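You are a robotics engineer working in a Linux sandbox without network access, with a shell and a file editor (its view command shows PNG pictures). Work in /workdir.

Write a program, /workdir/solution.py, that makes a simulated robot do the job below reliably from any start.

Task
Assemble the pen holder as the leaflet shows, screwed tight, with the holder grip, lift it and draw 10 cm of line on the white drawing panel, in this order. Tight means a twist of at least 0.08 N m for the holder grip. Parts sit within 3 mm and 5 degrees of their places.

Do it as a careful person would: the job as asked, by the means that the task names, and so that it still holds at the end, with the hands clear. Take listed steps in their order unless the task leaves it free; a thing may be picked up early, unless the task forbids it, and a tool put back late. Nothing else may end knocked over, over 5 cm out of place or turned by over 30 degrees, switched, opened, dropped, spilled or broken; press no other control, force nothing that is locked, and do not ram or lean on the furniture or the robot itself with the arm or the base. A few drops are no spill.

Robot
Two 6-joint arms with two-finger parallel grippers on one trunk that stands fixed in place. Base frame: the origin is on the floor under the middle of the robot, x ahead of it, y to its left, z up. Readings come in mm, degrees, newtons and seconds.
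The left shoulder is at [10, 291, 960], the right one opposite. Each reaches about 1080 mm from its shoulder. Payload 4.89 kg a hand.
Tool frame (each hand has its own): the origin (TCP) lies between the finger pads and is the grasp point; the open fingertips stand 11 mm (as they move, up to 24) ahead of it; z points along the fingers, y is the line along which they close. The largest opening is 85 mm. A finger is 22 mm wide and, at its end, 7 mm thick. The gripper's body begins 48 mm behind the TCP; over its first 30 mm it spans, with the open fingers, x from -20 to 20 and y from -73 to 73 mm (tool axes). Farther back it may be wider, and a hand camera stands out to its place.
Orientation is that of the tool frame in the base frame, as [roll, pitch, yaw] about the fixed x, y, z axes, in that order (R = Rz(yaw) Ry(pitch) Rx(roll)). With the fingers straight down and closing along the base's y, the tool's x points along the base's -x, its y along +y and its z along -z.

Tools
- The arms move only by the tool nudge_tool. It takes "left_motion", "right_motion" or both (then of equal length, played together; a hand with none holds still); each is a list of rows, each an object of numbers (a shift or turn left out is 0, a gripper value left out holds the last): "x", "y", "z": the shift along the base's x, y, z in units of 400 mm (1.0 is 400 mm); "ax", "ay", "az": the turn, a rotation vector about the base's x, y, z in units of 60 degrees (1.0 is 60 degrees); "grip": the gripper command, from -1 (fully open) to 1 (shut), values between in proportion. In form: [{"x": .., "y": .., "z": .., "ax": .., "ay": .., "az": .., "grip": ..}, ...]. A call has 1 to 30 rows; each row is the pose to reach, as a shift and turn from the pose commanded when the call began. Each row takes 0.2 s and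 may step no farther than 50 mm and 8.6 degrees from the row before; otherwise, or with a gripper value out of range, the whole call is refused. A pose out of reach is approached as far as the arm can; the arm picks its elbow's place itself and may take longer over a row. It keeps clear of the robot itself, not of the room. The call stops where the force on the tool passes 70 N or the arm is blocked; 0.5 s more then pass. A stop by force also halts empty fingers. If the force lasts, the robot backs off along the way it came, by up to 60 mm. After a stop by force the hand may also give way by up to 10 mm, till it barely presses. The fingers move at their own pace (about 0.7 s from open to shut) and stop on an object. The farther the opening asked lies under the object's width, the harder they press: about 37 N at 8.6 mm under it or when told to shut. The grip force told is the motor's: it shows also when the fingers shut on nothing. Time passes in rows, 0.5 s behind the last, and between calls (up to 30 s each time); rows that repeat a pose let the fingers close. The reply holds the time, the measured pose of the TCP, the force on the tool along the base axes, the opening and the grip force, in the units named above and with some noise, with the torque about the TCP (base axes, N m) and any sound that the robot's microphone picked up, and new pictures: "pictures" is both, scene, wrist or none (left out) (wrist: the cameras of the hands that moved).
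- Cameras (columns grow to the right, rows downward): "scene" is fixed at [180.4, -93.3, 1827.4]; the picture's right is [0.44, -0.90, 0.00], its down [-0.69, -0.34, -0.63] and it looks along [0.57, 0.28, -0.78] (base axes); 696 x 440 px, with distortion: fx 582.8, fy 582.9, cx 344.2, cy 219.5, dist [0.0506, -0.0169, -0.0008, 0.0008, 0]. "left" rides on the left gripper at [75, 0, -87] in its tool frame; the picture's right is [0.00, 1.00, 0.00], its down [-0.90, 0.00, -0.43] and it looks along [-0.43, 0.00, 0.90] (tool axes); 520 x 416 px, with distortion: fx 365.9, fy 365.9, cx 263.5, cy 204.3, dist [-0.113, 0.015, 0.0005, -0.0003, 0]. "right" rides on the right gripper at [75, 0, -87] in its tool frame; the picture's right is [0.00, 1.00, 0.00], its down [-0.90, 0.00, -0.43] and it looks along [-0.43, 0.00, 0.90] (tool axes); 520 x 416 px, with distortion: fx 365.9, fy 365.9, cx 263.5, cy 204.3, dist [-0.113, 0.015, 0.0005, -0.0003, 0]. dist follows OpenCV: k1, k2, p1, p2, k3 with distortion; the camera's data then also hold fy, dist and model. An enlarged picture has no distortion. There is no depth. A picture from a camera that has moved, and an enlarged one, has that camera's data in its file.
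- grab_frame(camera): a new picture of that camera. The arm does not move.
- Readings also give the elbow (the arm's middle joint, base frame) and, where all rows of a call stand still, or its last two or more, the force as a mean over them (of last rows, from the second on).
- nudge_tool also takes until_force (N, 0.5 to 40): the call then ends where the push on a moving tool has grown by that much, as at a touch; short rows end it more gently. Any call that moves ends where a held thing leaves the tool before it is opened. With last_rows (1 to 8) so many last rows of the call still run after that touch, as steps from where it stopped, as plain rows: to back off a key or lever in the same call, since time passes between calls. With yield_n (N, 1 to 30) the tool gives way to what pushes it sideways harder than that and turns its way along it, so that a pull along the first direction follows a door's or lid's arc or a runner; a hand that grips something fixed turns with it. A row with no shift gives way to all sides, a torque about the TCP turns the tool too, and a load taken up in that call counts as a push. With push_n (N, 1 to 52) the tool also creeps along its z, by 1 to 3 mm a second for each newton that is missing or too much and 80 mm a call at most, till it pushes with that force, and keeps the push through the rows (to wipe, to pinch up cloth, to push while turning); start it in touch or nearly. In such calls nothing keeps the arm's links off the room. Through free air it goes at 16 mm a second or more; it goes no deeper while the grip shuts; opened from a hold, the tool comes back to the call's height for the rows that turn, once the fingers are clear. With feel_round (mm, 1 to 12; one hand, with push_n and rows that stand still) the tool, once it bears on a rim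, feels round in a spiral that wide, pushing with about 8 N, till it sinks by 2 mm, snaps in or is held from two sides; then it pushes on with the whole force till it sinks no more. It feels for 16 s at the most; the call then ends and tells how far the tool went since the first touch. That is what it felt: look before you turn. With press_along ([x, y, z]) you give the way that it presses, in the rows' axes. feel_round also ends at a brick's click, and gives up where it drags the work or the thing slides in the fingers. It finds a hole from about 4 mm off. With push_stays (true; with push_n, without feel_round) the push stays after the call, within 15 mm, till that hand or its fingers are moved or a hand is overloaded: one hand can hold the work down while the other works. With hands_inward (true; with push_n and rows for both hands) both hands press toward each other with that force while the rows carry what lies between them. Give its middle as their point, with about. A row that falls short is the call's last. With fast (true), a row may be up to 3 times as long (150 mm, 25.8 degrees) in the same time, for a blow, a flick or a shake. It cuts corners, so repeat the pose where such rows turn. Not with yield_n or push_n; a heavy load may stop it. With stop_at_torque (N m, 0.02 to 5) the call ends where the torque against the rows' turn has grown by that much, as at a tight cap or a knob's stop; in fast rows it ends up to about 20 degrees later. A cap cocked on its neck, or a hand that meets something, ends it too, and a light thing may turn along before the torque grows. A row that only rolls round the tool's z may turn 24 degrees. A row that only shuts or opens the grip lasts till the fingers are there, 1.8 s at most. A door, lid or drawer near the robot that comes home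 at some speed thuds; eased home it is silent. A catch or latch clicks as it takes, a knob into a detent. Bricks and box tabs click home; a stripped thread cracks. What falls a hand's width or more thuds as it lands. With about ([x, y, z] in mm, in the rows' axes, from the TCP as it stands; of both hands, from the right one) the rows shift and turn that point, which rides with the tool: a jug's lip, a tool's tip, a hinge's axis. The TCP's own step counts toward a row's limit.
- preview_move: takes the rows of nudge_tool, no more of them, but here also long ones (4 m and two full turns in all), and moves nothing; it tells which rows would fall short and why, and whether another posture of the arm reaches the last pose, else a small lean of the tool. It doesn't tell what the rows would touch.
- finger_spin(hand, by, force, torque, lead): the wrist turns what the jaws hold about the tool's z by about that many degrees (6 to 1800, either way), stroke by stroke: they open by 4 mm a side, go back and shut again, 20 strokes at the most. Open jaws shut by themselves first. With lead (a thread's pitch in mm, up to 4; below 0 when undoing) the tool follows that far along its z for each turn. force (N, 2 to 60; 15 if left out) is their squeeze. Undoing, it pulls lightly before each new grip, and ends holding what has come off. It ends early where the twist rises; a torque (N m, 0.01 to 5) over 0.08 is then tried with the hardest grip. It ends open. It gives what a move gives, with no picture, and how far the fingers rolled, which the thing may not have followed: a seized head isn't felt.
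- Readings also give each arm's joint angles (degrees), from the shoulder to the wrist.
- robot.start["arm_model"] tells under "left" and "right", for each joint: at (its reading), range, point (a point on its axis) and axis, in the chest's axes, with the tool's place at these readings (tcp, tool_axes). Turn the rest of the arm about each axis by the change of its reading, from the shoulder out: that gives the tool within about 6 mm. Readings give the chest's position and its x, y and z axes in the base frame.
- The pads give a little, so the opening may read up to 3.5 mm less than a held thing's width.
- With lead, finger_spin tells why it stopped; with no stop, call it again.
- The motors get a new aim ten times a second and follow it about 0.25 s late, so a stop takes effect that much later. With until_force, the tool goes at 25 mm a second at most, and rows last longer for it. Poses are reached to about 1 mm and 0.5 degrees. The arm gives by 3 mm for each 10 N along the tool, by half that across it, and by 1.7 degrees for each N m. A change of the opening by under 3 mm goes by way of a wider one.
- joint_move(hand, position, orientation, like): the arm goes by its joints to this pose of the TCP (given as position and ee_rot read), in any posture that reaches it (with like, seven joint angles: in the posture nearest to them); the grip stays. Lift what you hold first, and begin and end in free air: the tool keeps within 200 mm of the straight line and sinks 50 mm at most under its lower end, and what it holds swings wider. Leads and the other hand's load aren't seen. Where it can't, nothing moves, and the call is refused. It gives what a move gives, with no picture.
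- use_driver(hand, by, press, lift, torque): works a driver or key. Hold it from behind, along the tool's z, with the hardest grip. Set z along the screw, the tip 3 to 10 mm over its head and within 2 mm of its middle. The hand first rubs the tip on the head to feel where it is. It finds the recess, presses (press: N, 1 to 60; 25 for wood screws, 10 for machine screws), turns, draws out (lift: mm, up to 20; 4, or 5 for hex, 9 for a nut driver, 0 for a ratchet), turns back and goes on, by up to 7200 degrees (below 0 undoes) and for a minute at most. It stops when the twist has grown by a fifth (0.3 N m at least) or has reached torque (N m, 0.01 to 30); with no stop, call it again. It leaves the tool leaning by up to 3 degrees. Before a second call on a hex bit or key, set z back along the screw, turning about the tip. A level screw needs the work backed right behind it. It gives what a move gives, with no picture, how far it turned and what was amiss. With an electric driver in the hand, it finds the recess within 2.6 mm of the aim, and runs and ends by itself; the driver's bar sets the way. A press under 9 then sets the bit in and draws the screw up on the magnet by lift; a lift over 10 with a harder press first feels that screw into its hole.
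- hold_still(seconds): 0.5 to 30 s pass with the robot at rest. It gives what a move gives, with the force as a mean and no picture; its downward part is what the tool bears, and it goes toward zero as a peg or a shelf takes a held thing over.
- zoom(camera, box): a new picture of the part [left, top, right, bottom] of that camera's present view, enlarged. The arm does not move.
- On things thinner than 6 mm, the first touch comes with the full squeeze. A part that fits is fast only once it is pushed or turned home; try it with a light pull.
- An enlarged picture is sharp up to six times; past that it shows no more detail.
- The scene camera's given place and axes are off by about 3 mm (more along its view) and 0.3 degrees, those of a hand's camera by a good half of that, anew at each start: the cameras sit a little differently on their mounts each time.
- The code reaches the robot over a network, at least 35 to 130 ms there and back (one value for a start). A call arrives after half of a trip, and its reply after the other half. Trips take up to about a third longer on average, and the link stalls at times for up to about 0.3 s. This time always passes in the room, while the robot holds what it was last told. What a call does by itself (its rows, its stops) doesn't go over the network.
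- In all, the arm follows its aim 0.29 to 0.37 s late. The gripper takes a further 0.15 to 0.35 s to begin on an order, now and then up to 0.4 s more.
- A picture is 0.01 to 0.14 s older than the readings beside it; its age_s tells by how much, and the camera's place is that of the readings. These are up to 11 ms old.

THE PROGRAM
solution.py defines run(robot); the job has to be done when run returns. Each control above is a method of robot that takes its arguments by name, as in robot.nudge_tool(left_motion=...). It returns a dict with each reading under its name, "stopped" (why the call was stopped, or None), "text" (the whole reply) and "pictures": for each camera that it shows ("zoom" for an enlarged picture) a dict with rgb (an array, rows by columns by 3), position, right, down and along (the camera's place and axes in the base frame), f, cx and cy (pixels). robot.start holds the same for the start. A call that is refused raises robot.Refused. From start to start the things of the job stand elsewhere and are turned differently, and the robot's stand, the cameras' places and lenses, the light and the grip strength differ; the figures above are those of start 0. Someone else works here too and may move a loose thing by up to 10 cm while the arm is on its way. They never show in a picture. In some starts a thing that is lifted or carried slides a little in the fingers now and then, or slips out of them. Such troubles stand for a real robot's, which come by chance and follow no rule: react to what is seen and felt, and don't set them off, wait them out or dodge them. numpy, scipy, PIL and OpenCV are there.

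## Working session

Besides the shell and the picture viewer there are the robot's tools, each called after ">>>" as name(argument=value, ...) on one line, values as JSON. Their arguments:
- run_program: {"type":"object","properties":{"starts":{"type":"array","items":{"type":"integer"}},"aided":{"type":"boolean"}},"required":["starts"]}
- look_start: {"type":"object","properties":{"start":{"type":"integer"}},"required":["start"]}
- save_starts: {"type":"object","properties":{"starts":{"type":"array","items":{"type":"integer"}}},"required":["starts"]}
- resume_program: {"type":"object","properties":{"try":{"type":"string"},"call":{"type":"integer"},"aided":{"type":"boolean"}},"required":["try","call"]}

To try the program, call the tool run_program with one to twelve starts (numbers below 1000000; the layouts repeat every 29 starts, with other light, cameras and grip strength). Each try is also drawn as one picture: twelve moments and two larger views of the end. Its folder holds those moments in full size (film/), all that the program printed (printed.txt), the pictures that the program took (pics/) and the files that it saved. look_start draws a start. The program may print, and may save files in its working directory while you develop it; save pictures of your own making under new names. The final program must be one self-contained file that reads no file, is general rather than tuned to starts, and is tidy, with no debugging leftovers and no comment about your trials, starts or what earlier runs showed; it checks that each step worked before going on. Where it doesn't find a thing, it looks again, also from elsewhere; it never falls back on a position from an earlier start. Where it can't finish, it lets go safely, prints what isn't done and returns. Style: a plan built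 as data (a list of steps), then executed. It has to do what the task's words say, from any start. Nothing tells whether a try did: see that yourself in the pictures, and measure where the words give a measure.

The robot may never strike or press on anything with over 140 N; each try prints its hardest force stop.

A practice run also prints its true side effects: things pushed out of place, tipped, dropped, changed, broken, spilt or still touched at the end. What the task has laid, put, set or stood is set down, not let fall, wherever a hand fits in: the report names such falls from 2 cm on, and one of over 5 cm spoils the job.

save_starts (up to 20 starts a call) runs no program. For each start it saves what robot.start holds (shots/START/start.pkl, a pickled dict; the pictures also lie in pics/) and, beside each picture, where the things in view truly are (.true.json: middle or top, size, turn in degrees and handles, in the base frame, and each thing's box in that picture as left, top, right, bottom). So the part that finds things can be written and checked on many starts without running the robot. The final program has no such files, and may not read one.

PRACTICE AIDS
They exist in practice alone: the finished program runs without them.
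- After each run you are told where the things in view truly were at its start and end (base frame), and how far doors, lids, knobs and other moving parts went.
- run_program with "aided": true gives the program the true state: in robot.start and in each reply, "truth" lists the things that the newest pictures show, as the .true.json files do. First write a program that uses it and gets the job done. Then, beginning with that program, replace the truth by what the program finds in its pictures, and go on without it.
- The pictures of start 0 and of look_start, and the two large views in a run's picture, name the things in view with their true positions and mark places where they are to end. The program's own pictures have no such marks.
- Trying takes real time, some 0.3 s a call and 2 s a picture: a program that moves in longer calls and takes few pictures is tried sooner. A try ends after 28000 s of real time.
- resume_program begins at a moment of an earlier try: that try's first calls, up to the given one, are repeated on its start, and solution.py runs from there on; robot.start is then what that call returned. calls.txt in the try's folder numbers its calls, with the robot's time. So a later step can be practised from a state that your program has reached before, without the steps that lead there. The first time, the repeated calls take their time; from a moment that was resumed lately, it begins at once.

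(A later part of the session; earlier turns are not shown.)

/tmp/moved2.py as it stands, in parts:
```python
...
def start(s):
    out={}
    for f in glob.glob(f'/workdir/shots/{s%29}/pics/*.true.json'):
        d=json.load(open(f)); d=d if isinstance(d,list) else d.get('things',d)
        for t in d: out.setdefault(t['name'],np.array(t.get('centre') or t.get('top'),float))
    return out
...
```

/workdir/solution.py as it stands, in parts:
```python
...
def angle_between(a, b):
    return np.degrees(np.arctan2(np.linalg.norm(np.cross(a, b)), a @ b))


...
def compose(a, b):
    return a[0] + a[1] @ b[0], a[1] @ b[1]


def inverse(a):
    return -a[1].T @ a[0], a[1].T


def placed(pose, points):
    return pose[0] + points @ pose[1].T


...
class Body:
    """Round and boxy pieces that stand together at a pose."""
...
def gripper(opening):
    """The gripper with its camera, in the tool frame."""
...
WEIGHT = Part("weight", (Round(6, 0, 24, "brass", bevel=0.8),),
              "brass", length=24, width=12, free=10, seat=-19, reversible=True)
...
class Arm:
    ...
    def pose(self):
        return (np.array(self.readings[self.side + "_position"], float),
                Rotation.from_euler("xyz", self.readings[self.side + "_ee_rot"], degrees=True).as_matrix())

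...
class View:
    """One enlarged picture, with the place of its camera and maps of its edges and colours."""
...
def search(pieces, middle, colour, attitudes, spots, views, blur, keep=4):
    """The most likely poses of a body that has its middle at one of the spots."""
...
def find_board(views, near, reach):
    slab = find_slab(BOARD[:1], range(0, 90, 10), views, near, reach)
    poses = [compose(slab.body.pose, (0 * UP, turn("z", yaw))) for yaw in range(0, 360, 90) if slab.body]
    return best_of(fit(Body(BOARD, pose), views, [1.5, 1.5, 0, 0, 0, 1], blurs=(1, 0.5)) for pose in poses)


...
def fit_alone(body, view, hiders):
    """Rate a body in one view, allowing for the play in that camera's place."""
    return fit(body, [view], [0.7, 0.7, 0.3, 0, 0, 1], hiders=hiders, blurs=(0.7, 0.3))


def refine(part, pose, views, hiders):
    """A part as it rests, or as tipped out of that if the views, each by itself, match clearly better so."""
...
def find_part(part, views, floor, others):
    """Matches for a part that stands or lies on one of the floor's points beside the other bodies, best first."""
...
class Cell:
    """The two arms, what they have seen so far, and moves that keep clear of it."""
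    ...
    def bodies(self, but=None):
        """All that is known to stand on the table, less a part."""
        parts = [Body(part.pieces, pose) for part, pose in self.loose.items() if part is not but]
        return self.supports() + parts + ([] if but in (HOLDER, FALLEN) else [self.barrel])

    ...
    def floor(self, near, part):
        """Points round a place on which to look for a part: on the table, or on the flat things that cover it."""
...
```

>>> run_program(starts=[100,101,102,103,104,105,106,107,108,109])

```text
start 100: the program ran to its end; ended at 513 s after 228 calls; force stops 0; side effects: none; picture: runs/036_start100/film.png
truly, at the start (base frame, mm): felt refill middle [846.0, -19.0, 955.0], turned -114.0 degrees; spacer middle [820.0, -78.0, 910.0], turned -114.0 degrees; brass weight middle [796.0, 24.0, 914.0], turned -135.0 degrees; holder grip middle [761.0, -52.0, 914.0], turned -114.0 degrees; white drawing panel middle [798.0, 367.0, 884.0], turned -90.0 degrees; holder barrel middle [740.0, 130.0, 975.0], turned -90.0 degrees; assembly stand middle [740.0, 130.0, 917.0], turned -90.0 degrees; main switch middle [356.0, 80.0, 785.0], turned to 90.0 degrees (shut 0.0, open 90.0)
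truly, at the end (base frame, mm): felt refill middle [740.0, 130.0, 951.0], turned -101.0 degrees; brass weight middle [740.0, 129.0, 1029.0], turned -123.0 degrees; holder grip middle [740.0, 130.0, 1039.0], turned -41.0 degrees; white drawing panel middle [798.0, 367.0, 884.0], turned -90.0 degrees
truly, parts that move: main switch turns from 0 (shut) to 90 (open) degrees: 90 at the start, 90 to 90 on the way, 90 at the end; wavy front clamp lever turns from 0 (shut) to 90 (open) degrees: -0 at the start, -0 to -0 on the way, -0 at the end; wand switch slides from 0 (shut) to 8 (open) mm: 0 at the start, 0 to 0 on the way, 0 at the end; light knob turns from 0 (shut) to 90 (open) degrees: 90 at the start, 90 to 90 on the way, 90 at the end; wavy rear clamp lever turns from 0 (shut) to 90 (open) degrees: -0 at the start, -0 to -0 on the way, -0 at the end; spiral front clamp lever turns from 0 (shut) to 90 (open) degrees: -0 at the start, -0 to -0 on the way, -0 at the end
The grip holds a twist of 0.37 N m.
The line measures 124 mm.
All done.

start 101: the program ran to its end; ended at 515 s after 266 calls; force stops 0; side effects: none; picture: runs/036_start101/film.png
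truly, at the start (base frame, mm): felt refill middle [833.0, -125.0, 955.0], turned -118.0 degrees; spacer middle [804.0, -182.0, 910.0], turned -118.0 degrees; brass weight middle [807.0, -90.0, 914.0], turned -151.0 degrees; holder grip middle [747.0, -152.0, 914.0], turned -118.0 degrees; white drawing panel middle [848.0, 268.0, 884.0], turned -90.0 degrees; ruler middle [722.0, -378.0, 882.0], turned -88.0 degrees; holder barrel middle [790.0, 30.0, 975.0], turned -90.0 degrees; pen cap middle [780.0, -273.0, 893.0], turned -70.0 degrees; circle stencil middle [792.0, -405.0, 881.0], turned -78.0 degrees; main switch middle [406.0, -20.0, 785.0], turned to 90.0 degrees (shut 0.0, open 90.0)
truly, at the end (base frame, mm): felt refill middle [790.0, 30.0, 951.0], turned -55.0 degrees; brass weight middle [790.0, 30.0, 1029.0], turned -150.0 degrees; holder grip middle [790.0, 30.0, 1039.0], turned -137.0 degrees; white drawing panel middle [848.0, 268.0, 884.0], turned -90.0 degrees
truly, parts that move: main switch turns from 0 (shut) to 90 (open) degrees: 90 at the start, 90 to 90 on the way, 90 at the end; wavy front clamp lever turns from 0 (shut) to 90 (open) degrees: -0 at the start, -0 to -0 on the way, -0 at the end; wavy rear clamp lever turns from 0 (shut) to 90 (open) degrees: -0 at the start, -0 to -0 on the way, -0 at the end; wand switch slides from 0 (shut) to 8 (open) mm: 0 at the start, 0 to 0 on the way, 0 at the end; spiral front clamp lever turns from 0 (shut) to 90 (open) degrees: -0 at the start, -0 to -0 on the way, -0 at the end
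The grip holds a twist of 0.30 N m.
The line measures 124 mm.
All done.

start 102: the program ran to its end; ended at 602 s after 287 calls; force stops 0; side effects: none; picture: runs/036_start102/film.png
truly, at the start (base frame, mm): felt refill middle [680.0, -161.0, 955.0], turned -85.0 degrees; spacer middle [686.0, -225.0, 910.0], turned -85.0 degrees; brass weight middle [590.0, -161.0, 914.0], turned -40.0 degrees; holder grip middle [622.0, -231.0, 914.0], turned -85.0 degrees; white drawing panel middle [748.0, 218.0, 884.0], turned -90.0 degrees; holder barrel middle [690.0, -20.0, 975.0], turned -90.0 degrees
truly, at the end (base frame, mm): brass weight middle [690.0, -20.0, 1029.0], turned -40.0 degrees; holder grip middle [690.0, -20.0, 1039.0], turned 133.0 degrees; white drawing panel middle [748.0, 218.0, 884.0], turned -90.0 degrees; wavy contour stand middle [669.0, 446.0, 1019.0], turned -135.0 degrees; wavy front clamp lever middle [640.0, 415.0, 894.0], turned to -0.0 degrees (shut 0.0, open 90.0)
truly, parts that move: wavy front clamp lever turns from 0 (shut) to 90 (open) degrees: -0 at the start, -0 to -0 on the way, -0 at the end; wavy rear clamp lever turns from 0 (shut) to 90 (open) degrees: -0 at the start, -0 to -0 on the way, -0 at the end; main switch turns from 0 (shut) to 90 (open) degrees: 90 at the start, 90 to 90 on the way, 90 at the end; wand switch slides from 0 (shut) to 8 (open) mm: 0 at the start, 0 to 0 on the way, 0 at the end; light knob turns from 0 (shut) to 90 (open) degrees: 90 at the start, 90 to 90 on the way, 90 at the end; emergency stop slides from 0 (shut) to 8 (open) mm: 0 at the start, 0 to 0 on the way, 0 at the end; spiral front clamp lever turns from 0 (shut) to 90 (open) degrees: -0 at the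 start, -0 to -0 on the way, -0 at the end
The grip holds a twist of 0.39 N m.
The line measures 70 mm.
Mishap: the line is too short.
The line measures 69 mm.
The line measures 125 mm.
All done.

start 103: the program ran to its end; ended at 601 s after 285 calls; force stops 0; side effects: none; picture: runs/036_start103/film.png
truly, at the start (base frame, mm): felt refill middle [789.0, 2.0, 955.0], turned -74.0 degrees; spacer middle [679.0, -12.0, 886.0], turned -27.0 degrees; brass weight middle [820.0, -27.0, 914.0], turned 83.0 degrees; holder grip middle [745.0, -76.0, 914.0], turned -74.0 degrees; white drawing panel middle [898.0, 367.0, 884.0], turned -90.0 degrees; ruler middle [772.0, -278.0, 882.0], turned -88.0 degrees
truly, at the end (base frame, mm): felt refill middle [840.0, 130.0, 951.0], turned -79.0 degrees; spacer middle [840.0, 130.0, 1009.0], turned 150.0 degrees; brass weight middle [841.0, 130.0, 1029.0], turned 94.0 degrees; holder grip middle [840.0, 130.0, 1039.0], turned 44.0 degrees; white drawing panel middle [898.0, 367.0, 884.0], turned -90.0 degrees
truly, parts that move: wavy front clamp lever turns from 0 (shut) to 90 (open) degrees: -0 at the start, -0 to -0 on the way, -0 at the end; main switch turns from 0 (shut) to 90 (open) degrees: 90 at the start, 90 to 90 on the way, 90 at the end; wavy rear clamp lever turns from 0 (shut) to 90 (open) degrees: -0 at the start, -0 to -0 on the way, -0 at the end; light knob turns from 0 (shut) to 90 (open) degrees: 90 at the start, 90 to 90 on the way, 90 at the end; wand switch slides from 0 (shut) to 8 (open) mm: 0 at the start, 0 to 0 on the way, 0 at the end; reset button slides from 0 (shut) to 4 (open) mm: -0 at the start, -0 to -0 on the way, -0 at the end; emergency stop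 slides from 0 (shut) to 8 (open) mm: 0 at the start, 0 to 0 on the way, 0 at the end; spiral front clamp lever turns from 0 (shut) to 90 (open) degrees: -0 at the start, -0 to -0 on the way, -0 at the end
The grip holds a twist of 0.32 N m.
The line measures 124 mm.
All done.

start 104: the program ran to its end; ended at 780 s after 390 calls; force stops 0; side effects: none; picture: runs/036_start104/film.png
truly, at the start (base frame, mm): felt refill middle [643.0, -35.0, 955.0], turned -92.0 degrees; spacer middle [641.0, -99.0, 910.0], turned -92.0 degrees; brass weight middle [630.0, -60.0, 914.0], turned -7.0 degrees; holder grip middle [567.0, -79.0, 917.0], turned -78.0 degrees; white drawing panel middle [748.0, 367.0, 884.0], turned -90.0 degrees; holder barrel middle [690.0, 130.0, 975.0], turned -90.0 degrees; ruler middle [622.0, -278.0, 882.0], turned -88.0 degrees; pen cap middle [680.0, -173.0, 893.0], turned -70.0 degrees; pen holder parts board middle [610.0, -66.0, 912.0], turned -92.0 degrees; circle stencil middle [692.0, -305.0, 881.0], turned -78.0 degrees; assembly stand middle [690.0, 130.0, 917.0], turned -90.0 degrees; wand switch middle [768.0, -327.0, 903.0], slid to 0.0 (shut 0.0, open 8.0); loop wand middle [768.0, -294.0, 890.0], turned 90.0 degrees
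truly, at the end (base frame, mm): felt refill middle [690.0, 130.0, 951.0], turned -79.0 degrees; spacer middle [690.0, 130.0, 1009.0], turned -62.0 degrees; brass weight middle [690.0, 130.0, 1029.0], turned 131.0 degrees; holder grip middle [690.0, 130.0, 1039.0], turned -129.0 degrees; white drawing panel middle [748.0, 367.0, 884.0], turned -90.0 degrees; ruler middle [622.0, -278.0, 882.0], turned -88.0 degrees
truly, parts that move: wand switch slides from 0 (shut) to 8 (open) mm: 0 at the start, 0 to 0 on the way, 0 at the end; wavy front clamp lever turns from 0 (shut) to 90 (open) degrees: -0 at the start, -0 to -0 on the way, -0 at the end; wavy rear clamp lever turns from 0 (shut) to 90 (open) degrees: -0 at the start, -0 to -0 on the way, -0 at the end; spiral front clamp lever turns from 0 (shut) to 90 (open) degrees: -0 at the start, -0 to -0 on the way, -0 at the end
Mishap: the weight does not sit in the fingers as it should.
Mishap: the weight is not to be seen.
The grip holds a twist of 0.38 N m.
Mishap: the holder has slipped out of the fingers.
The line measures 124 mm.
All done.

start 105: the program ran to its end; ended at 492 s after 235 calls; force stops 0; side effects: none; picture: runs/036_start105/film.png
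truly, at the start (base frame, mm): felt refill middle [746.0, -68.0, 955.0], turned -69.0 degrees; spacer middle [769.0, -128.0, 910.0], turned -69.0 degrees; brass weight middle [751.0, -96.0, 914.0], turned -123.0 degrees; holder grip middle [679.0, -102.0, 917.0], turned 52.0 degrees; white drawing panel middle [798.0, 318.0, 884.0], turned -90.0 degrees; holder barrel middle [740.0, 80.0, 975.0], turned -90.0 degrees
truly, at the end (base frame, mm): holder grip middle [740.0, 80.0, 1039.0], turned 46.0 degrees; white drawing panel middle [798.0, 318.0, 884.0], turned -90.0 degrees
truly, parts that move: wavy front clamp lever turns from 0 (shut) to 90 (open) degrees: -0 at the start, -0 to -0 on the way, -0 at the end; main switch turns from 0 (shut) to 90 (open) degrees: 90 at the start, 90 to 90 on the way, 90 at the end; wavy rear clamp lever turns from 0 (shut) to 90 (open) degrees: -0 at the start, -0 to -0 on the way, -0 at the end; wand switch slides from 0 (shut) to 8 (open) mm: 0 at the start, 0 to 0 on the way, 0 at the end; spiral front clamp lever turns from 0 (shut) to 90 (open) degrees: -0 at the start, -0 to -0 on the way, -0 at the end
The grip holds a twist of 0.22 N m.
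The line measures 124 mm.
All done.

start 106: the program ran to its end; ended at 555 s after 302 calls; force stops 0; side effects: none; picture: runs/036_start106/film.png
truly, at the start (base frame, mm): felt refill middle [792.0, -146.0, 955.0], turned -93.0 degrees; spacer middle [789.0, -210.0, 910.0], turned -93.0 degrees; brass weight middle [714.0, -116.0, 914.0], turned -118.0 degrees; holder grip middle [725.0, -207.0, 914.0], turned -93.0 degrees; white drawing panel middle [848.0, 218.0, 884.0], turned -90.0 degrees
truly, at the end (base frame, mm): holder grip middle [790.0, -20.0, 1039.0], turned -141.0 degrees; white drawing panel middle [848.0, 218.0, 884.0], turned -90.0 degrees
truly, parts that move: wavy front clamp lever turns from 0 (shut) to 90 (open) degrees: -0 at the start, -0 to -0 on the way, -0 at the end; wavy rear clamp lever turns from 0 (shut) to 90 (open) degrees: -0 at the start, -0 to -0 on the way, -0 at the end; spiral front clamp lever turns from 0 (shut) to 90 (open) degrees: -0 at the start, -0 to -0 on the way, -0 at the end; wand switch slides from 0 (shut) to 8 (open) mm: 0 at the start, 0 to 0 on the way, 0 at the end; light knob turns from 0 (shut) to 90 (open) degrees: 90 at the start, 90 to 90 on the way, 90 at the end; main switch turns from 0 (shut) to 90 (open) degrees: 90 at the start, 90 to 90 on the way, 90 at the end; spiral rear clamp lever turns from 0 (shut) to 90 (open) degrees: -0 at the start, -0 to -0 on the way, -0 at the end
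The grip holds a twist of 0.32 N m.
The line measures 125 mm.
All done.

start 107: the program ran to its end; ended at 472 s after 215 calls; force stops 0; side effects: none; picture: runs/036_start107/film.png
truly, at the start (base frame, mm): felt refill middle [734.0, 63.0, 955.0], turned -52.0 degrees; spacer middle [774.0, 12.0, 910.0], turned -52.0 degrees; brass weight middle [684.0, 24.0, 914.0], turned -52.0 degrees; holder grip middle [718.0, -50.0, 917.0], turned -80.0 degrees; white drawing panel middle [848.0, 417.0, 884.0], turned -90.0 degrees
truly, at the end (base frame, mm): felt refill middle [790.0, 180.0, 951.0], turned -56.0 degrees; spacer middle [790.0, 180.0, 1009.0], turned -17.0 degrees; brass weight middle [790.0, 180.0, 1029.0], turned -46.0 degrees; holder grip middle [790.0, 180.0, 1039.0], turned 49.0 degrees; white drawing panel middle [848.0, 417.0, 884.0], turned -90.0 degrees
truly, parts that move: wavy front clamp lever turns from 0 (shut) to 90 (open) degrees: -0 at the start, -0 to -0 on the way, -0 at the end; main switch turns from 0 (shut) to 90 (open) degrees: 90 at the start, 90 to 90 on the way, 90 at the end; wavy rear clamp lever turns from 0 (shut) to 90 (open) degrees: -0 at the start, -0 to -0 on the way, -0 at the end; light knob turns from 0 (shut) to 90 (open) degrees: 90 at the start, 90 to 90 on the way, 90 at the end; wand switch slides from 0 (shut) to 8 (open) mm: 0 at the start, 0 to 0 on the way, 0 at the end; emergency stop slides from 0 (shut) to 8 (open) mm: 0 at the start, 0 to 0 on the way, 0 at the end; spiral front clamp lever turns from 0 (shut) to 90 (open) degrees: -0 at the start, -0 to -0 on the way, -0 at the end
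The grip holds a twist of 0.31 N m.
The line measures 125 mm.
All done.

start 108: the program ran to its end; ended at 521 s after 235 calls; force stops 0; side effects: none; picture: runs/036_start108/film.png
truly, at the start (base frame, mm): felt refill middle [772.0, 63.0, 955.0], turned -59.0 degrees; spacer middle [805.0, 9.0, 910.0], turned -59.0 degrees; brass weight middle [716.0, 3.0, 914.0], turned 123.0 degrees; holder grip middle [750.0, -24.0, 914.0], turned -59.0 degrees; white drawing panel middle [798.0, 417.0, 884.0], turned -90.0 degrees; holder barrel middle [740.0, 180.0, 975.0], turned -90.0 degrees; ruler middle [672.0, -228.0, 882.0], turned -88.0 degrees; pen cap middle [730.0, -123.0, 893.0], turned -70.0 degrees
truly, at the end (base frame, mm): felt refill middle [740.0, 180.0, 951.0], turned -56.0 degrees; spacer middle [740.0, 180.0, 1009.0], turned -11.0 degrees; holder grip middle [740.0, 180.0, 1039.0], turned 52.0 degrees; white drawing panel middle [798.0, 417.0, 884.0], turned -90.0 degrees
truly, parts that move: wavy front clamp lever turns from 0 (shut) to 90 (open) degrees: -0 at the start, -0 to -0 on the way, -0 at the end; main switch turns from 0 (shut) to 90 (open) degrees: 90 at the start, 90 to 90 on the way, 90 at the end; wand switch slides from 0 (shut) to 8 (open) mm: 0 at the start, 0 to 0 on the way, 0 at the end; light knob turns from 0 (shut) to 90 (open) degrees: 90 at the start, 90 to 90 on the way, 90 at the end; wavy rear clamp lever turns from 0 (shut) to 90 (open) degrees: -0 at the start, -0 to -0 on the way, -0 at the end; spiral front clamp lever turns from 0 (shut) to 90 (open) degrees: -0 at the start, -0 to -0 on the way, -0 at the end
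The grip holds a twist of 0.23 N m.
The line measures 124 mm.
All done.

start 109: the program ran to its end; ended at 517 s after 275 calls; force stops 0; side effects: none; picture: runs/036_start109/film.png
truly, at the start (base frame, mm): felt refill middle [815.0, -134.0, 955.0], turned -107.0 degrees; spacer middle [797.0, -195.0, 910.0], turned -107.0 degrees; brass weight middle [811.0, -171.0, 914.0], turned 22.0 degrees; holder grip middle [726.0, -162.0, 917.0], turned -162.0 degrees; white drawing panel middle [848.0, 268.0, 884.0], turned -90.0 degrees; holder barrel middle [790.0, 30.0, 975.0], turned -90.0 degrees
truly, at the end (base frame, mm): holder grip middle [790.0, 30.0, 1039.0], turned -138.0 degrees; white drawing panel middle [848.0, 268.0, 884.0], turned -90.0 degrees
truly, parts that move: wavy front clamp lever turns from 0 (shut) to 90 (open) degrees: -0 at the start, -0 to -0 on the way, -0 at the end; wavy rear clamp lever turns from 0 (shut) to 90 (open) degrees: -0 at the start, -0 to -0 on the way, -0 at the end; main switch turns from 0 (shut) to 90 (open) degrees: 90 at the start, 90 to 90 on the way, 90 at the end; wand switch slides from 0 (shut) to 8 (open) mm: 0 at the start, 0 to 0 on the way, 0 at the end; light knob turns from 0 (shut) to 90 (open) degrees: 90 at the start, 90 to 90 on the way, 90 at the end; spiral front clamp lever turns from 0 (shut) to 90 (open) degrees: -0 at the start, -0 to -0 on the way, -0 at the end
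Mishap: the grip is no longer where it was seen.
The grip holds a twist of 0.23 N m.
The line measures 125 mm.
All done.
```

```bash
cd /workdir; ls runs/036_start102 runs/036_start102/film; ls runs/036_start102/pics | wc -l; tail -75 runs/036_start102/calls.txt | cut -c1-200 | head -60
```

```text
runs/036_start102:
calls.txt
film
film.png
pics
printed.txt
solution.py

runs/036_start102/film:
00_0s.png
01_32s.png
02_66s.png
03_88s.png
04_121s.png
05_154s.png
06_199s.png
07_256s.png
08_328s.png
09_388s.png
10_490s.png
11_602s.png
128
213 432.1 s nudge_tool
214 434.4 s nudge_tool
215 435.8 s nudge_tool
216 437.4 s nudge_tool
217 440.0 s nudge_tool
218 440.1 s zoom
219 441.7 s nudge_tool
220 446.7 s nudge_tool
221 447.9 s nudge_tool
222 454.6 s nudge_tool
223 455.8 s nudge_tool
224 458.8 s nudge_tool
225 458.9 s zoom
226 459.1 s zoom
227 460.8 s nudge_tool
228 462.0 s nudge_tool
229 463.2 s nudge_tool
230 464.4 s nudge_tool
231 465.6 s nudge_tool
232 466.8 s nudge_tool
233 468.0 s nudge_tool
234 471.8 s nudge_tool
235 489.6 s nudge_tool
236 491.8 s nudge_tool
237 493.2 s nudge_tool
238 495.1 s nudge_tool
239 497.5 s nudge_tool
240 497.6 s zoom
241 501.1 s nudge_tool
242 504.6 s nudge_tool
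243 508.2 s nudge_tool
244 513.6 s nudge_tool
245 513.8 s zoom
246 513.9 s zoom
247 519.1 s nudge_tool
248 519.2 s zoom
249 521.1 s nudge_tool
250 521.2 s zoom
251 527.4 s nudge_tool
252 530.1 s nudge_tool
253 530.2 s zoom
254 532.1 s nudge_tool
255 533.3 s nudge_tool
256 534.5 s nudge_tool
257 535.7 s nudge_tool
258 536.9 s nudge_tool
259 539.2 s nudge_tool
260 540.8 s nudge_tool
261 542.4 s nudge_tool
262 545.0 s nudge_tool
263 545.1 s zoom
264 546.7 s nudge_tool
265 551.6 s nudge_tool
266 552.9 s nudge_tool
267 559.5 s nudge_tool
268 560.7 s nudge_tool
269 563.7 s nudge_tool
270 563.8 s zoom
271 564.0 s zoom
272 565.7 s nudge_tool
```

View /workdir/runs/036_start102/film.png

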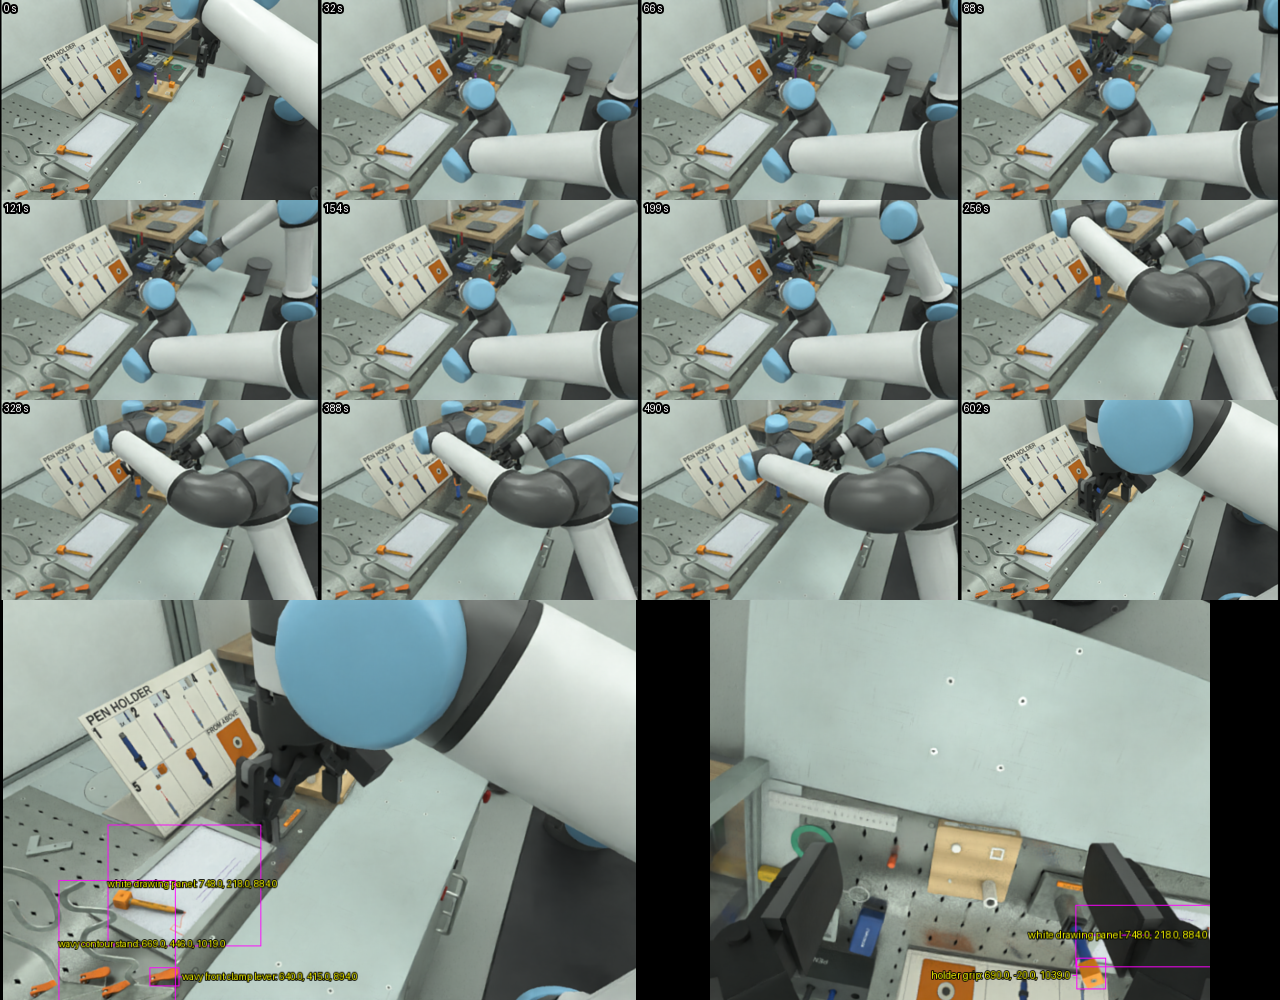

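```bash
cd /workdir && ls runs/036_start102/pics | tail -24 | tr '\n' ' '; cat dev/montage.py; cat > dev/ends.py <<'E'
import sys,glob,cv2,numpy as np
rows=[]
for d in sorted(glob.glob(f'/workdir/runs/{sys.argv[1]}_start*'),key=lambda d:int(d.split('start')[1])):
    P=sorted(glob.glob(d+'/pics/*.png'),key=lambda p:int(p.split('/')[-1].split('_')[0]))
    ims=[cv2.resize(cv2.imread(p),(w,256),interpolation=cv2.INTER_AREA) for p,w in ((P[-3],320),(P[-1],320))]
    im=np.hstack(ims); cv2.putText(im,d.split('start')[1],(5,22),0,0.8,(0,0,255),2); rows.append(im)
if len(rows)%2: rows.append(0*rows[0])
cv2.imwrite('/tmp/ends.png',np.vstack([np.hstack(rows[i:i+2]) for i in range(0,len(rows),2)]))
E
python3 dev/ends.py 036
```

```text
278_zoom.json 278_zoom.png 283_zoom.json 283_zoom.png 284_zoom.json 284_zoom.png 287_zoom.json 287_zoom.png 289_zoom.json 289_zoom.png 292_zoom.json 292_zoom.png 302_zoom.json 302_zoom.png 310_zoom.json 310_zoom.png 311_zoom.json 311_zoom.png 322_zoom.json 322_zoom.png 325_zoom.json 325_zoom.png 326_zoom.json 326_zoom.png import sys, cv2, numpy as np
def montage(files, out, cols=3, scale=1.0, labels=None):
    ims=[cv2.imread(f) if isinstance(f,str) else f for f in files]
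    ims=[cv2.resize(i,None,fx=scale,fy=scale,interpolation=cv2.INTER_AREA if scale<1 else cv2.INTER_CUBIC) for i in ims]
    h=max(i.shape[0] for i in ims); w=max(i.shape[1] for i in ims)
    rows=(len(ims)+cols-1)//cols
    M=np.zeros((rows*h,cols*w,3),np.uint8)
    for k,i in enumerate(ims):
        r,c=divmod(k,cols); M[r*h:r*h+i.shape[0],c*w:c*w+i.shape[1]]=i
        lab=labels[k] if labels else (files[k].split('/')[-1] if isinstance(files[k],str) else str(k))
        cv2.putText(M,str(lab),(c*w+4,r*h+16),cv2.FONT_HERSHEY_SIMPLEX,0.5,(0,0,255),1,cv2.LINE_AA)
    cv2.imwrite(out,M)
if __name__=='__main__':
    montage(sys.argv[4:],sys.argv[1],int(sys.argv[2]),float(sys.argv[3]))
```

View /tmp/ends.png

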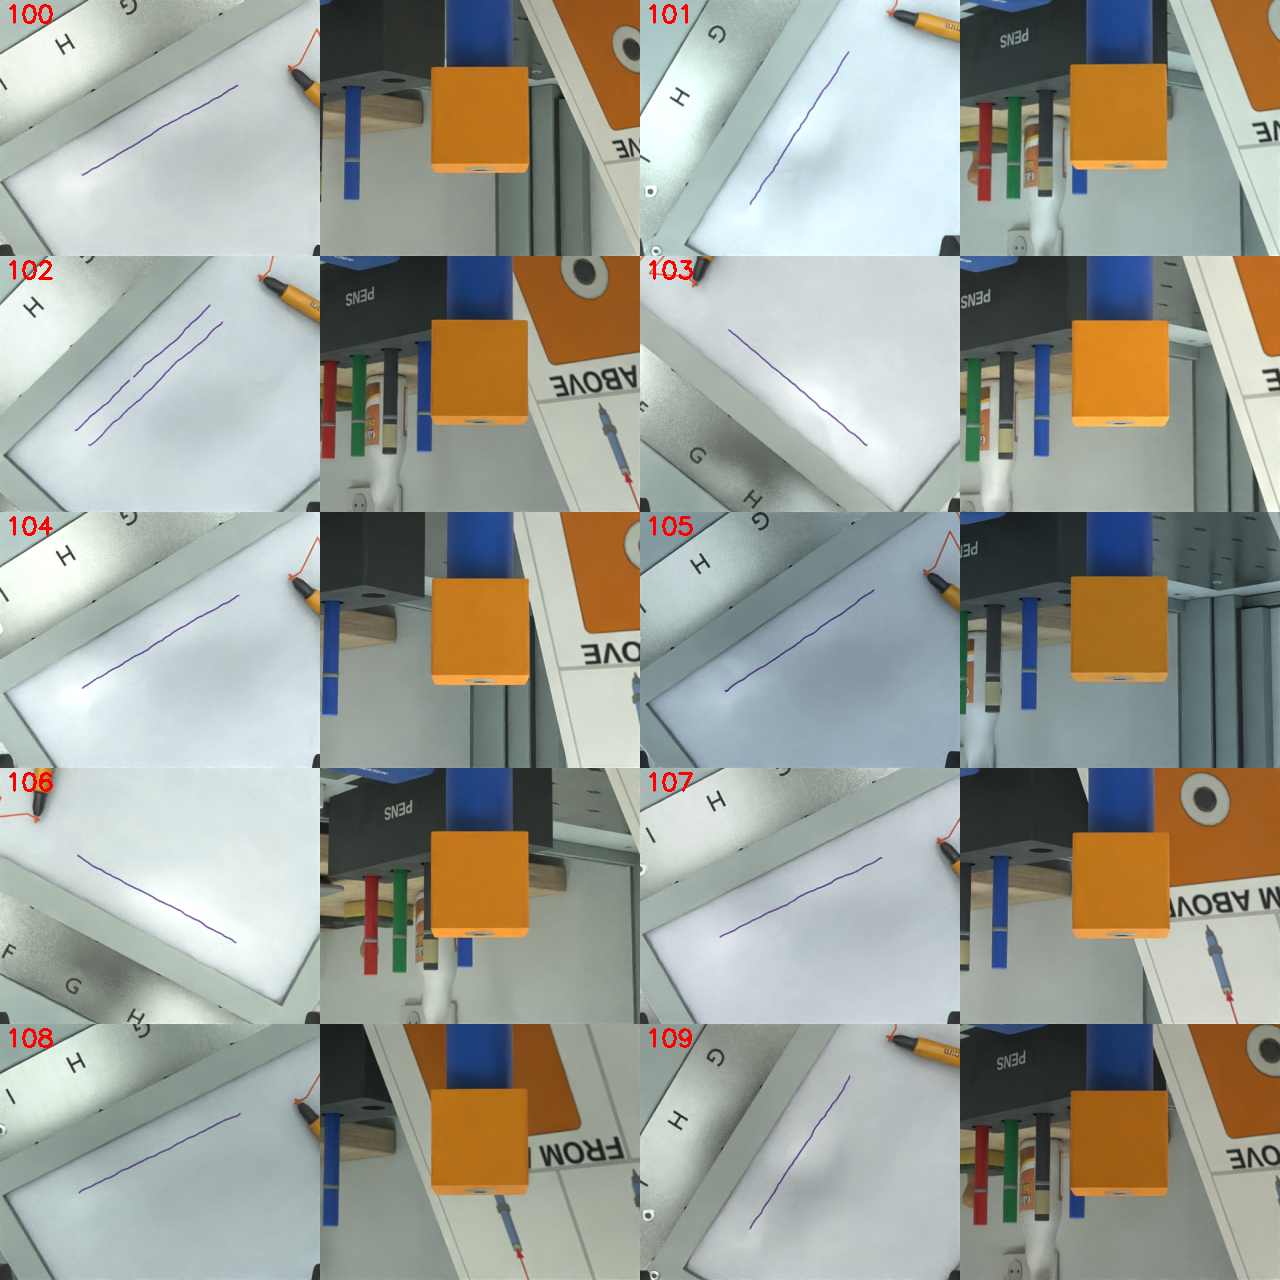

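```bash
cd /workdir && ls runs/036_start104/pics/*.png | xargs -n1 basename | sed 's/_zoom.png//' | tr '\n' ' '; echo; grep zoom runs/036_start104/calls.txt | awk '{printf "%s@%s ", $1,$2}'; python3 dev/montage.py /tmp/m.png 8 0.36 $(ls runs/036_start104/pics/*zoom.png | sed -n '25,88p')
```

```text
000_left.png 000_right.png 000_scene.png 002 004 005 006 011 012 014 017 018 021 024 035 036 051 052 054 057 058 061 064 074 075 084 085 087 090 091 092 094 097 101 102 104 107 109 113 125 126 138 139 143 145 147 149 150 152 154 157 159 160 162 164 166 168 171 173 175 177 179 181 186 188 191 193 195 197 200 202 204 206 208 212 213 214 215 216 217 220 221 227 228 231 234 235 237 239 240 242 244 257 258 271 272 274 276 277 279 281 291 292 301 302 367 368 371 374 391 392 394 397 407 415 416 429 433 434 
2@1.8 4@3.9 5@4.2 6@4.3 9@26.3 10@26.4 12@29.4 14@31.8 15@44.9 17@48.6 19@53.3 28@66.6 29@66.7 41@86.1 42@86.2 44@88.9 46@91.2 47@102.8 49@105.7 51@110.2 60@123.9 61@124.0 68@134.3 69@134.4 71@137.2 73@139.5 74@142.1 75@142.6 77@145.6 79@150.0 82@160.4 83@161.2 85@165.0 87@169.4 89@174.9 92@187.8 102@206.8 103@206.9 113@237.0 114@237.1 117@243.7 119@246.0 121@247.9 123@250.0 124@250.5 126@253.2 128@255.6 130@260.1 132@262.4 133@263.3 135@266.2 137@268.3 139@271.2 141@273.6 143@275.9 145@278.2 147@282.5 149@285.4 151@288.0 153@290.3 157@302.9 159@305.0 161@309.2 163@311.5 165@315.3 167@319.4 169@326.4 171@328.8 173@332.6 175@334.7 177@337.2 180@347.2 181@348.6 182@349.2 183@349.9 184@350.6 185@351.0 188@360.2 189@360.4 194@386.5 195@386.6 198@393.5 200@395.6 201@396.1 203@398.3 205@400.5 206@400.9 208@404.2 210@408.7 222@427.9 223@428.0 235@444.0 236@444.1 238@446.9 240@449.2 241@451.0 243@454.0 245@459.3 254@472.9 255@473.1 264@485.8 265@485.9 325@645.1 326@645.2 328@650.9 331@659.9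 347@691.9 348@692.0 350@697.8 353@707.0 363@721.6 370@739.9 371@740.0 384@759.8 387@769.3 388@769.4 
```

View /tmp/m.png

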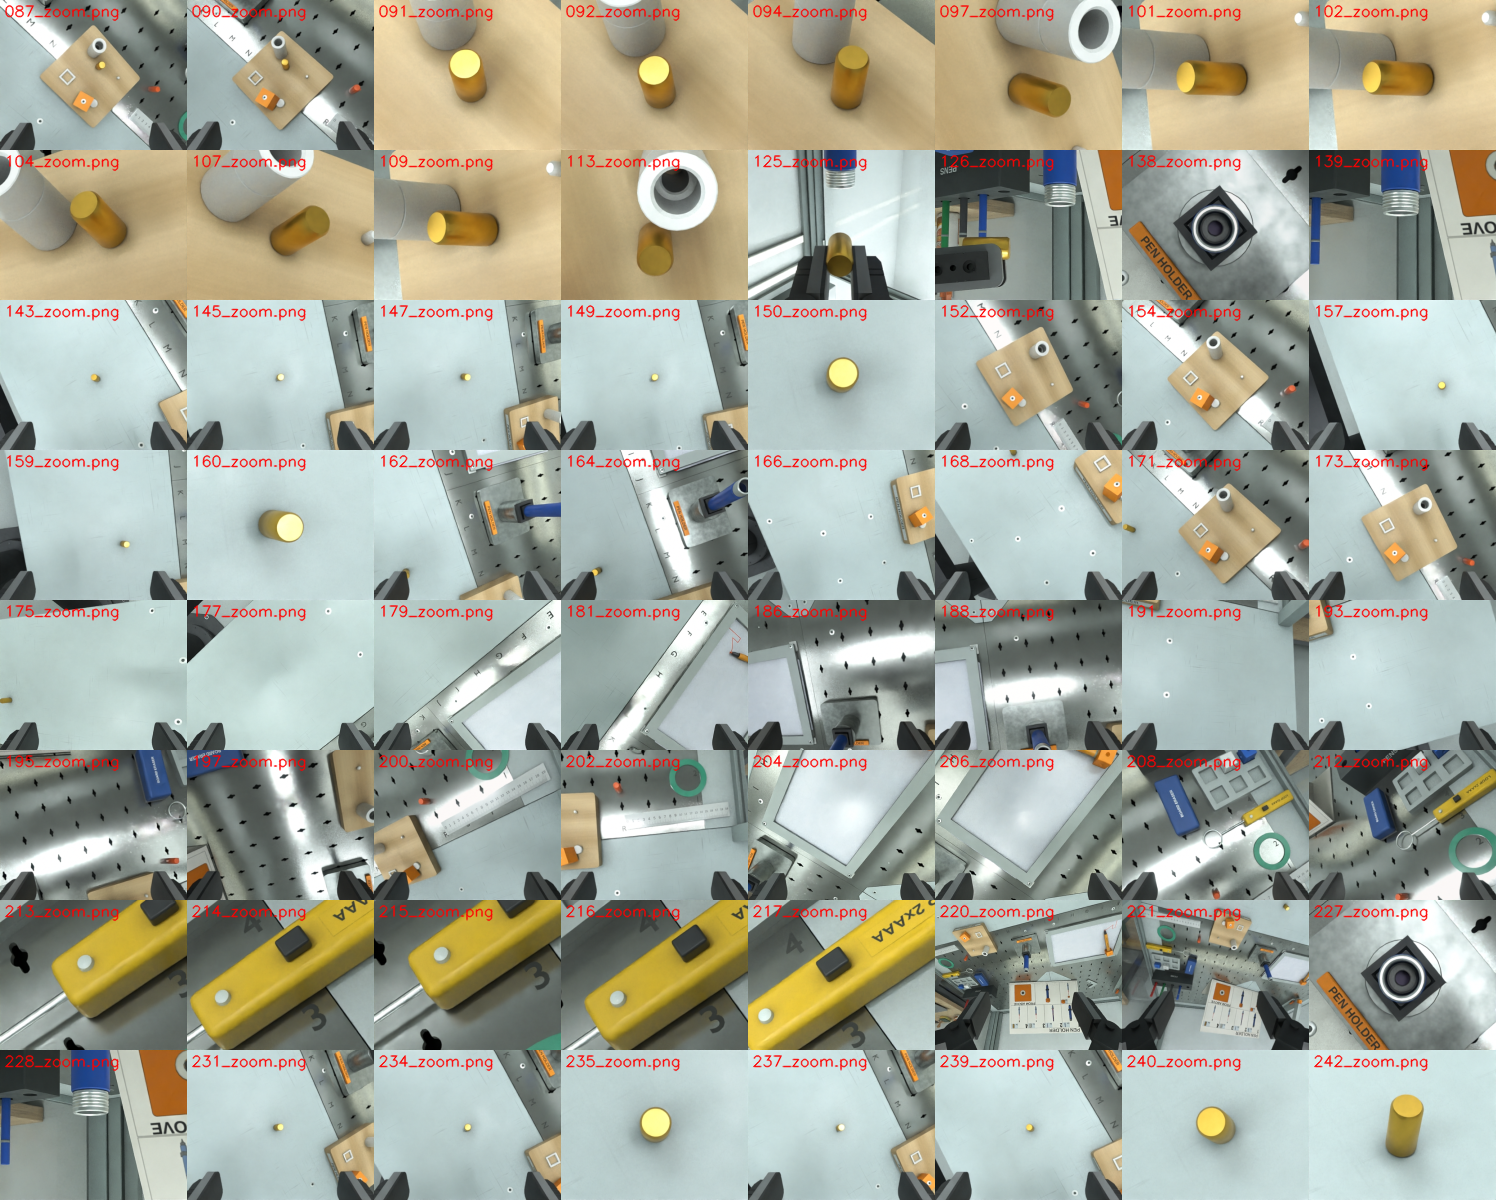

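```bash
cd /workdir && cat runs/036_start104/pics/091_zoom.json | head -c 700; echo; python3 - <<'E'
import cv2,numpy as np,glob
d='/workdir/runs/036_start104/pics/'
for n in ('002','004','005','006'):
    rgb=cv2.imread(d+n+'_zoom.png')[...,::-1].astype(np.float32); lit=rgb[(rgb.max(2)<245)&(rgb.min(2)>40)]; print(n,np.median(lit[:,1:2]/lit,0))
rgb=cv2.imread(d+'004_zoom.png')[...,::-1].astype(np.float32); lit=rgb[(rgb.max(2)<245)&(rgb.min(2)>40)]; bal=np.median(lit[:,1:2]/lit,0)
for n,pts in (('091',[(254,178),(262,240),(100,300)]),('092',[(260,190),(262,250)]),('094',[(292,158),(280,240)]),('101',[(178,214),(280,214)]),('150',[(262,200)]),('160',[(285,215),(225,205)]),('235',[(262,200)]),('240',[(250,195)])):
    im=cv2.imread(d+n+'_zoom.png')[...,::-1].astype(np.float32)
    out=[]
    for x,y in pts:
        c=im[y-4:y+5,x-4:x+5].reshape(-1,3).mean(0); h=cv2.cvtColor((c*bal)[None,None].astype(np.float32),cv2.COLOR_RGB2HSV)[0,0]; out.append((c.round().tolist(),h.round(2).tolist()))
    print(n,im.shape,[(c,[round(v,2) for v in h]) for c,h in out])
E
```

```text
{"position": [572.2, -148.0, 1181.7], "right": [0.6849, -0.7188, -0.119], "down": [-0.7273, -0.6649, -0.1701], "along": [0.0432, 0.2031, -0.9782], "f": 2162.3, "cx": 199.9, "cy": 636.9, "age_s": 0.026}
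002 [1.0909091 1.        1.0482758]
004 [1.0827587 1.        1.0228572]
005 [1.0882353 1.        1.0476191]
006 [1.0825688 1.        1.0227273]
091 (417, 520, 3) [([255.0, 255.0, 153.0], [49.39, 0.43, 275.89]), ([178.0, 127.0, 42.0], [33.66, 0.78, 192.82]), ([223.0, 200.0, 157.0], [29.67, 0.34, 241.0])]
092 (417, 520, 3) [([255.0, 251.0, 135.0], [49.2, 0.5, 275.81]), ([155.0, 109.0, 32.0], [33.72, 0.8, 168.19])]
094 (417, 520, 3) [([181.0, 151.0, 60.0], [40.33, 0.69, 195.52]), ([155.0, 107.0, 27.0], [34.07, 0.84, 167.73])]
101 (417, 520, 3) [([244.0, 205.0, 88.0], [39.43, 0.66, 264.26]), ([167.0, 116.0, 28.0], [34.63, 0.84, 180.45])]
150 (417, 520, 3) [([255.0, 255.0, 155.0], [49.12, 0.42, 275.92])]
160 (417, 520, 3) [([255.0, 255.0, 194.0], [43.64, 0.28, 275.81]), ([144.0, 128.0, 73.0], [39.89, 0.52, 155.69])]
235 (417, 520, 3) [([255.0, 255.0, 157.0], [49.04, 0.42, 275.8])]
240 (417, 520, 3) [([255.0, 229.0, 99.0], [43.79, 0.63, 275.76])]
```

```bash
cd /workdir && cat > dev/t_glare.py <<'E'
import sys,json,glob,importlib.util,numpy as np,cv2
def load(p,n):
    sp=importlib.util.spec_from_file_location(n,p); m=importlib.util.module_from_spec(sp); sys.modules[n]=m; sp.loader.exec_module(m); return m
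S=load(sys.argv[1] if len(sys.argv)>1 else '/workdir/solution.py','S')
d='/workdir/runs/036_start104/pics/'
rgb=cv2.imread(d+'004_zoom.png')[...,::-1].astype(np.float32); lit=rgb[(rgb.max(2)<245)&(rgb.min(2)>40)]; bal=np.median(lit[:,1:2]/lit,0)
def V(n):
    j=json.load(open(d+n+'_zoom.json')); cam=(np.array(j['position']),np.column_stack([j['right'],j['down'],j['along']]))
    hand=S.compose(cam,S.inverse((S.CAMERA_AT,S.CAMERA_AXES)))
    return S.View(dict(rgb=cv2.imread(d+n+'_zoom.png')[...,::-1],f=j['f'],cx=j['cx'],cy=j['cy']),cam,S.Body(S.gripper(85),hand),bal)
import pickle
class R: start=pickle.load(open('/workdir/shots/17/start.pkl','rb'))
c=S.Cell(R); c.barrel=S.Body(S.BARREL,(np.array([690,130,1036.]),np.eye(3)))
views=[V('087'),V('090')]
c.board=S.find_board(views,np.array([610,-66,902.]),120).body
others=c.bodies()
for m in S.find_part(S.WEIGHT,views,c.floor(c.board.pose[0],S.WEIGHT),others)[:5]:
    print(S.placed(m.body.pose,S.WEIGHT.middle).round(1),round(S.angle_between(m.body.pose[1][:,2],S.UP)),'%.2f %.2f'%(m.edge,m.colour))
    for n in ('091','092','094','097','101','102','104','107','109'):
        v=V(n); b=S.refine(S.WEIGHT,m.body.pose,[*views,v],others); r=S.fit_alone(b,v,others); print('  ',n,'%.2f/%.2f/%d'%(r.edge,r.colour,S.angle_between(b.pose[1][:,2],S.UP)),end='')
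    print()
for pair,close in ((('143','145'),None),(('147','149'),'150'),(('157','159'),'160'),(('231','234'),'235')):
    views=[V(n) for n in pair]
    for m in S.find_part(S.WEIGHT,views,c.floor(np.array([475,90,900.]),S.WEIGHT),others)[:3]:
        out=''
        if close: v=V(close); b=S.refine(S.WEIGHT,m.body.pose,[*views,v],others); r=S.fit_alone(b,v,others); out='close %.2f/%.2f'%(r.edge,r.colour)
        print(pair,S.placed(m.body.pose,S.WEIGHT.middle).round(1),round(S.angle_between(m.body.pose[1][:,2],S.UP)),'%.2f %.2f'%(m.edge,m.colour),out)
E
python3 dev/t_glare.py; python3 - <<'E'
import glob,re,collections,numpy as np
R=collections.defaultdict(list)
for f in sorted(glob.glob('/workdir/runs/0[23]*_*/log.txt')):
    L=open(f).read().splitlines()
    for i,l in enumerate(L):
        if m:=re.search(r'located (\w+) \[.*?\] axis \[.*?, .*?, (.*?)\]',l):
            p=[re.search(r'fit oblique e ([\d.]+) c ([\d.]+)',x) for x in L[i-2:i]]
            if all(p): R[m[1],'up' if abs(float(m[2]))>.7 else 'lying'].append((min(float(x[1]) for x in p),min(float(x[2]) for x in p)))
for k,v in R.items():
    v=np.array(v); print(k,len(v),'edge',np.sort(v[:,0])[:6],'med',np.median(v[:,0]),'colour',np.sort(v[:,1])[:6])
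E
```

```text
[630.5 -59.4 914.4] 0 0.67 0.75
   091 0.80/0.30/0   092 0.80/0.48/0   094 0.75/0.77/0   097 0.70/0.78/0   101 0.72/0.81/0   102 0.71/0.81/0   104 0.77/0.79/0   107 0.72/0.78/0   109 0.71/0.81/0
[633.  -54.6 907.9] 90 0.29 0.48
   091 0.32/0.31/89   092 0.33/0.44/89   094 0.15/0.51/89   097 0.25/0.38/89   101 0.54/0.83/89   102 0.53/0.83/89   104 0.19/0.45/89   107 0.28/0.36/89   109 0.53/0.82/89
[633.2 -54.6 907.8] 90 0.27 0.48
   091 0.61/0.39/132   092 0.33/0.44/89   094 0.16/0.59/89   097 0.25/0.38/89   101 0.54/0.83/89   102 0.53/0.83/89   104 0.18/0.46/89   107 0.27/0.36/89   109 0.53/0.82/89
('147', '149') [476.3  91.1 892.2] 0 0.66 0.16 close 0.87/0.09
('147', '149') [475.   91.9 886. ] 90 0.18 0.13 close 0.32/0.12
('157', '159') [476.4  91.4 892. ] 0 0.73 0.34 close 0.79/0.15
('157', '159') [474.3  92.2 886.1] 90 0.19 0.24 close 0.39/0.22
('157', '159') [477.9  97.3 885.9] 90 0.20 0.20 close 0.24/0.16
('231', '234') [476.4  91.2 892. ] 0 0.68 0.17 close 0.87/0.09
('231', '234') [478.7  90.4 886. ] 90 0.21 0.12 close 0.32/0.12
('231', '234') [478.4  96.3 885.9] 90 0.20 0.13 close 0.28/0.18
('refill', 'up') 39 edge [0.61 0.63 0.63 0.63 0.64 0.64] med 0.68 colour [0.57 0.57 0.61 0.61 0.61 0.63]
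('spacer', 'up') 33 edge [0.73 0.8  0.8  0.81 0.81 0.82] med 0.83 colour [0.41 0.5  0.55 0.57 0.58 0.58]
('weight', 'up') 35 edge [0.71 0.74 0.75 0.75 0.76 0.76] med 0.78 colour [0.41 0.47 0.57 0.59 0.65 0.67]
('grip', 'up') 39 edge [0.73 0.74 0.75 0.75 0.75 0.76] med 0.82 colour [0.56 0.64 0.76 0.93 0.94 0.94]
('holder', 'lying') 30 edge [0.43 0.49 0.49 0.51 0.51 0.52] med 0.595 colour [0.79 0.81 0.86 0.86 0.86 0.87]
('spacer', 'lying') 12 edge [0.57 0.68 0.69 0.7  0.72 0.72] med 0.72 colour [0.82 0.82 0.83 0.84 0.91 0.91]
('weight', 'lying') 11 edge [0.66 0.66 0.66 0.66 0.67 0.68] med 0.68 colour [0.74 0.77 0.78 0.78 0.78 0.78]
('grip', 'lying') 4 edge [0.86 0.87 0.9  0.9 ] med 0.885 colour [0.92 0.93 0.94 0.97]
```

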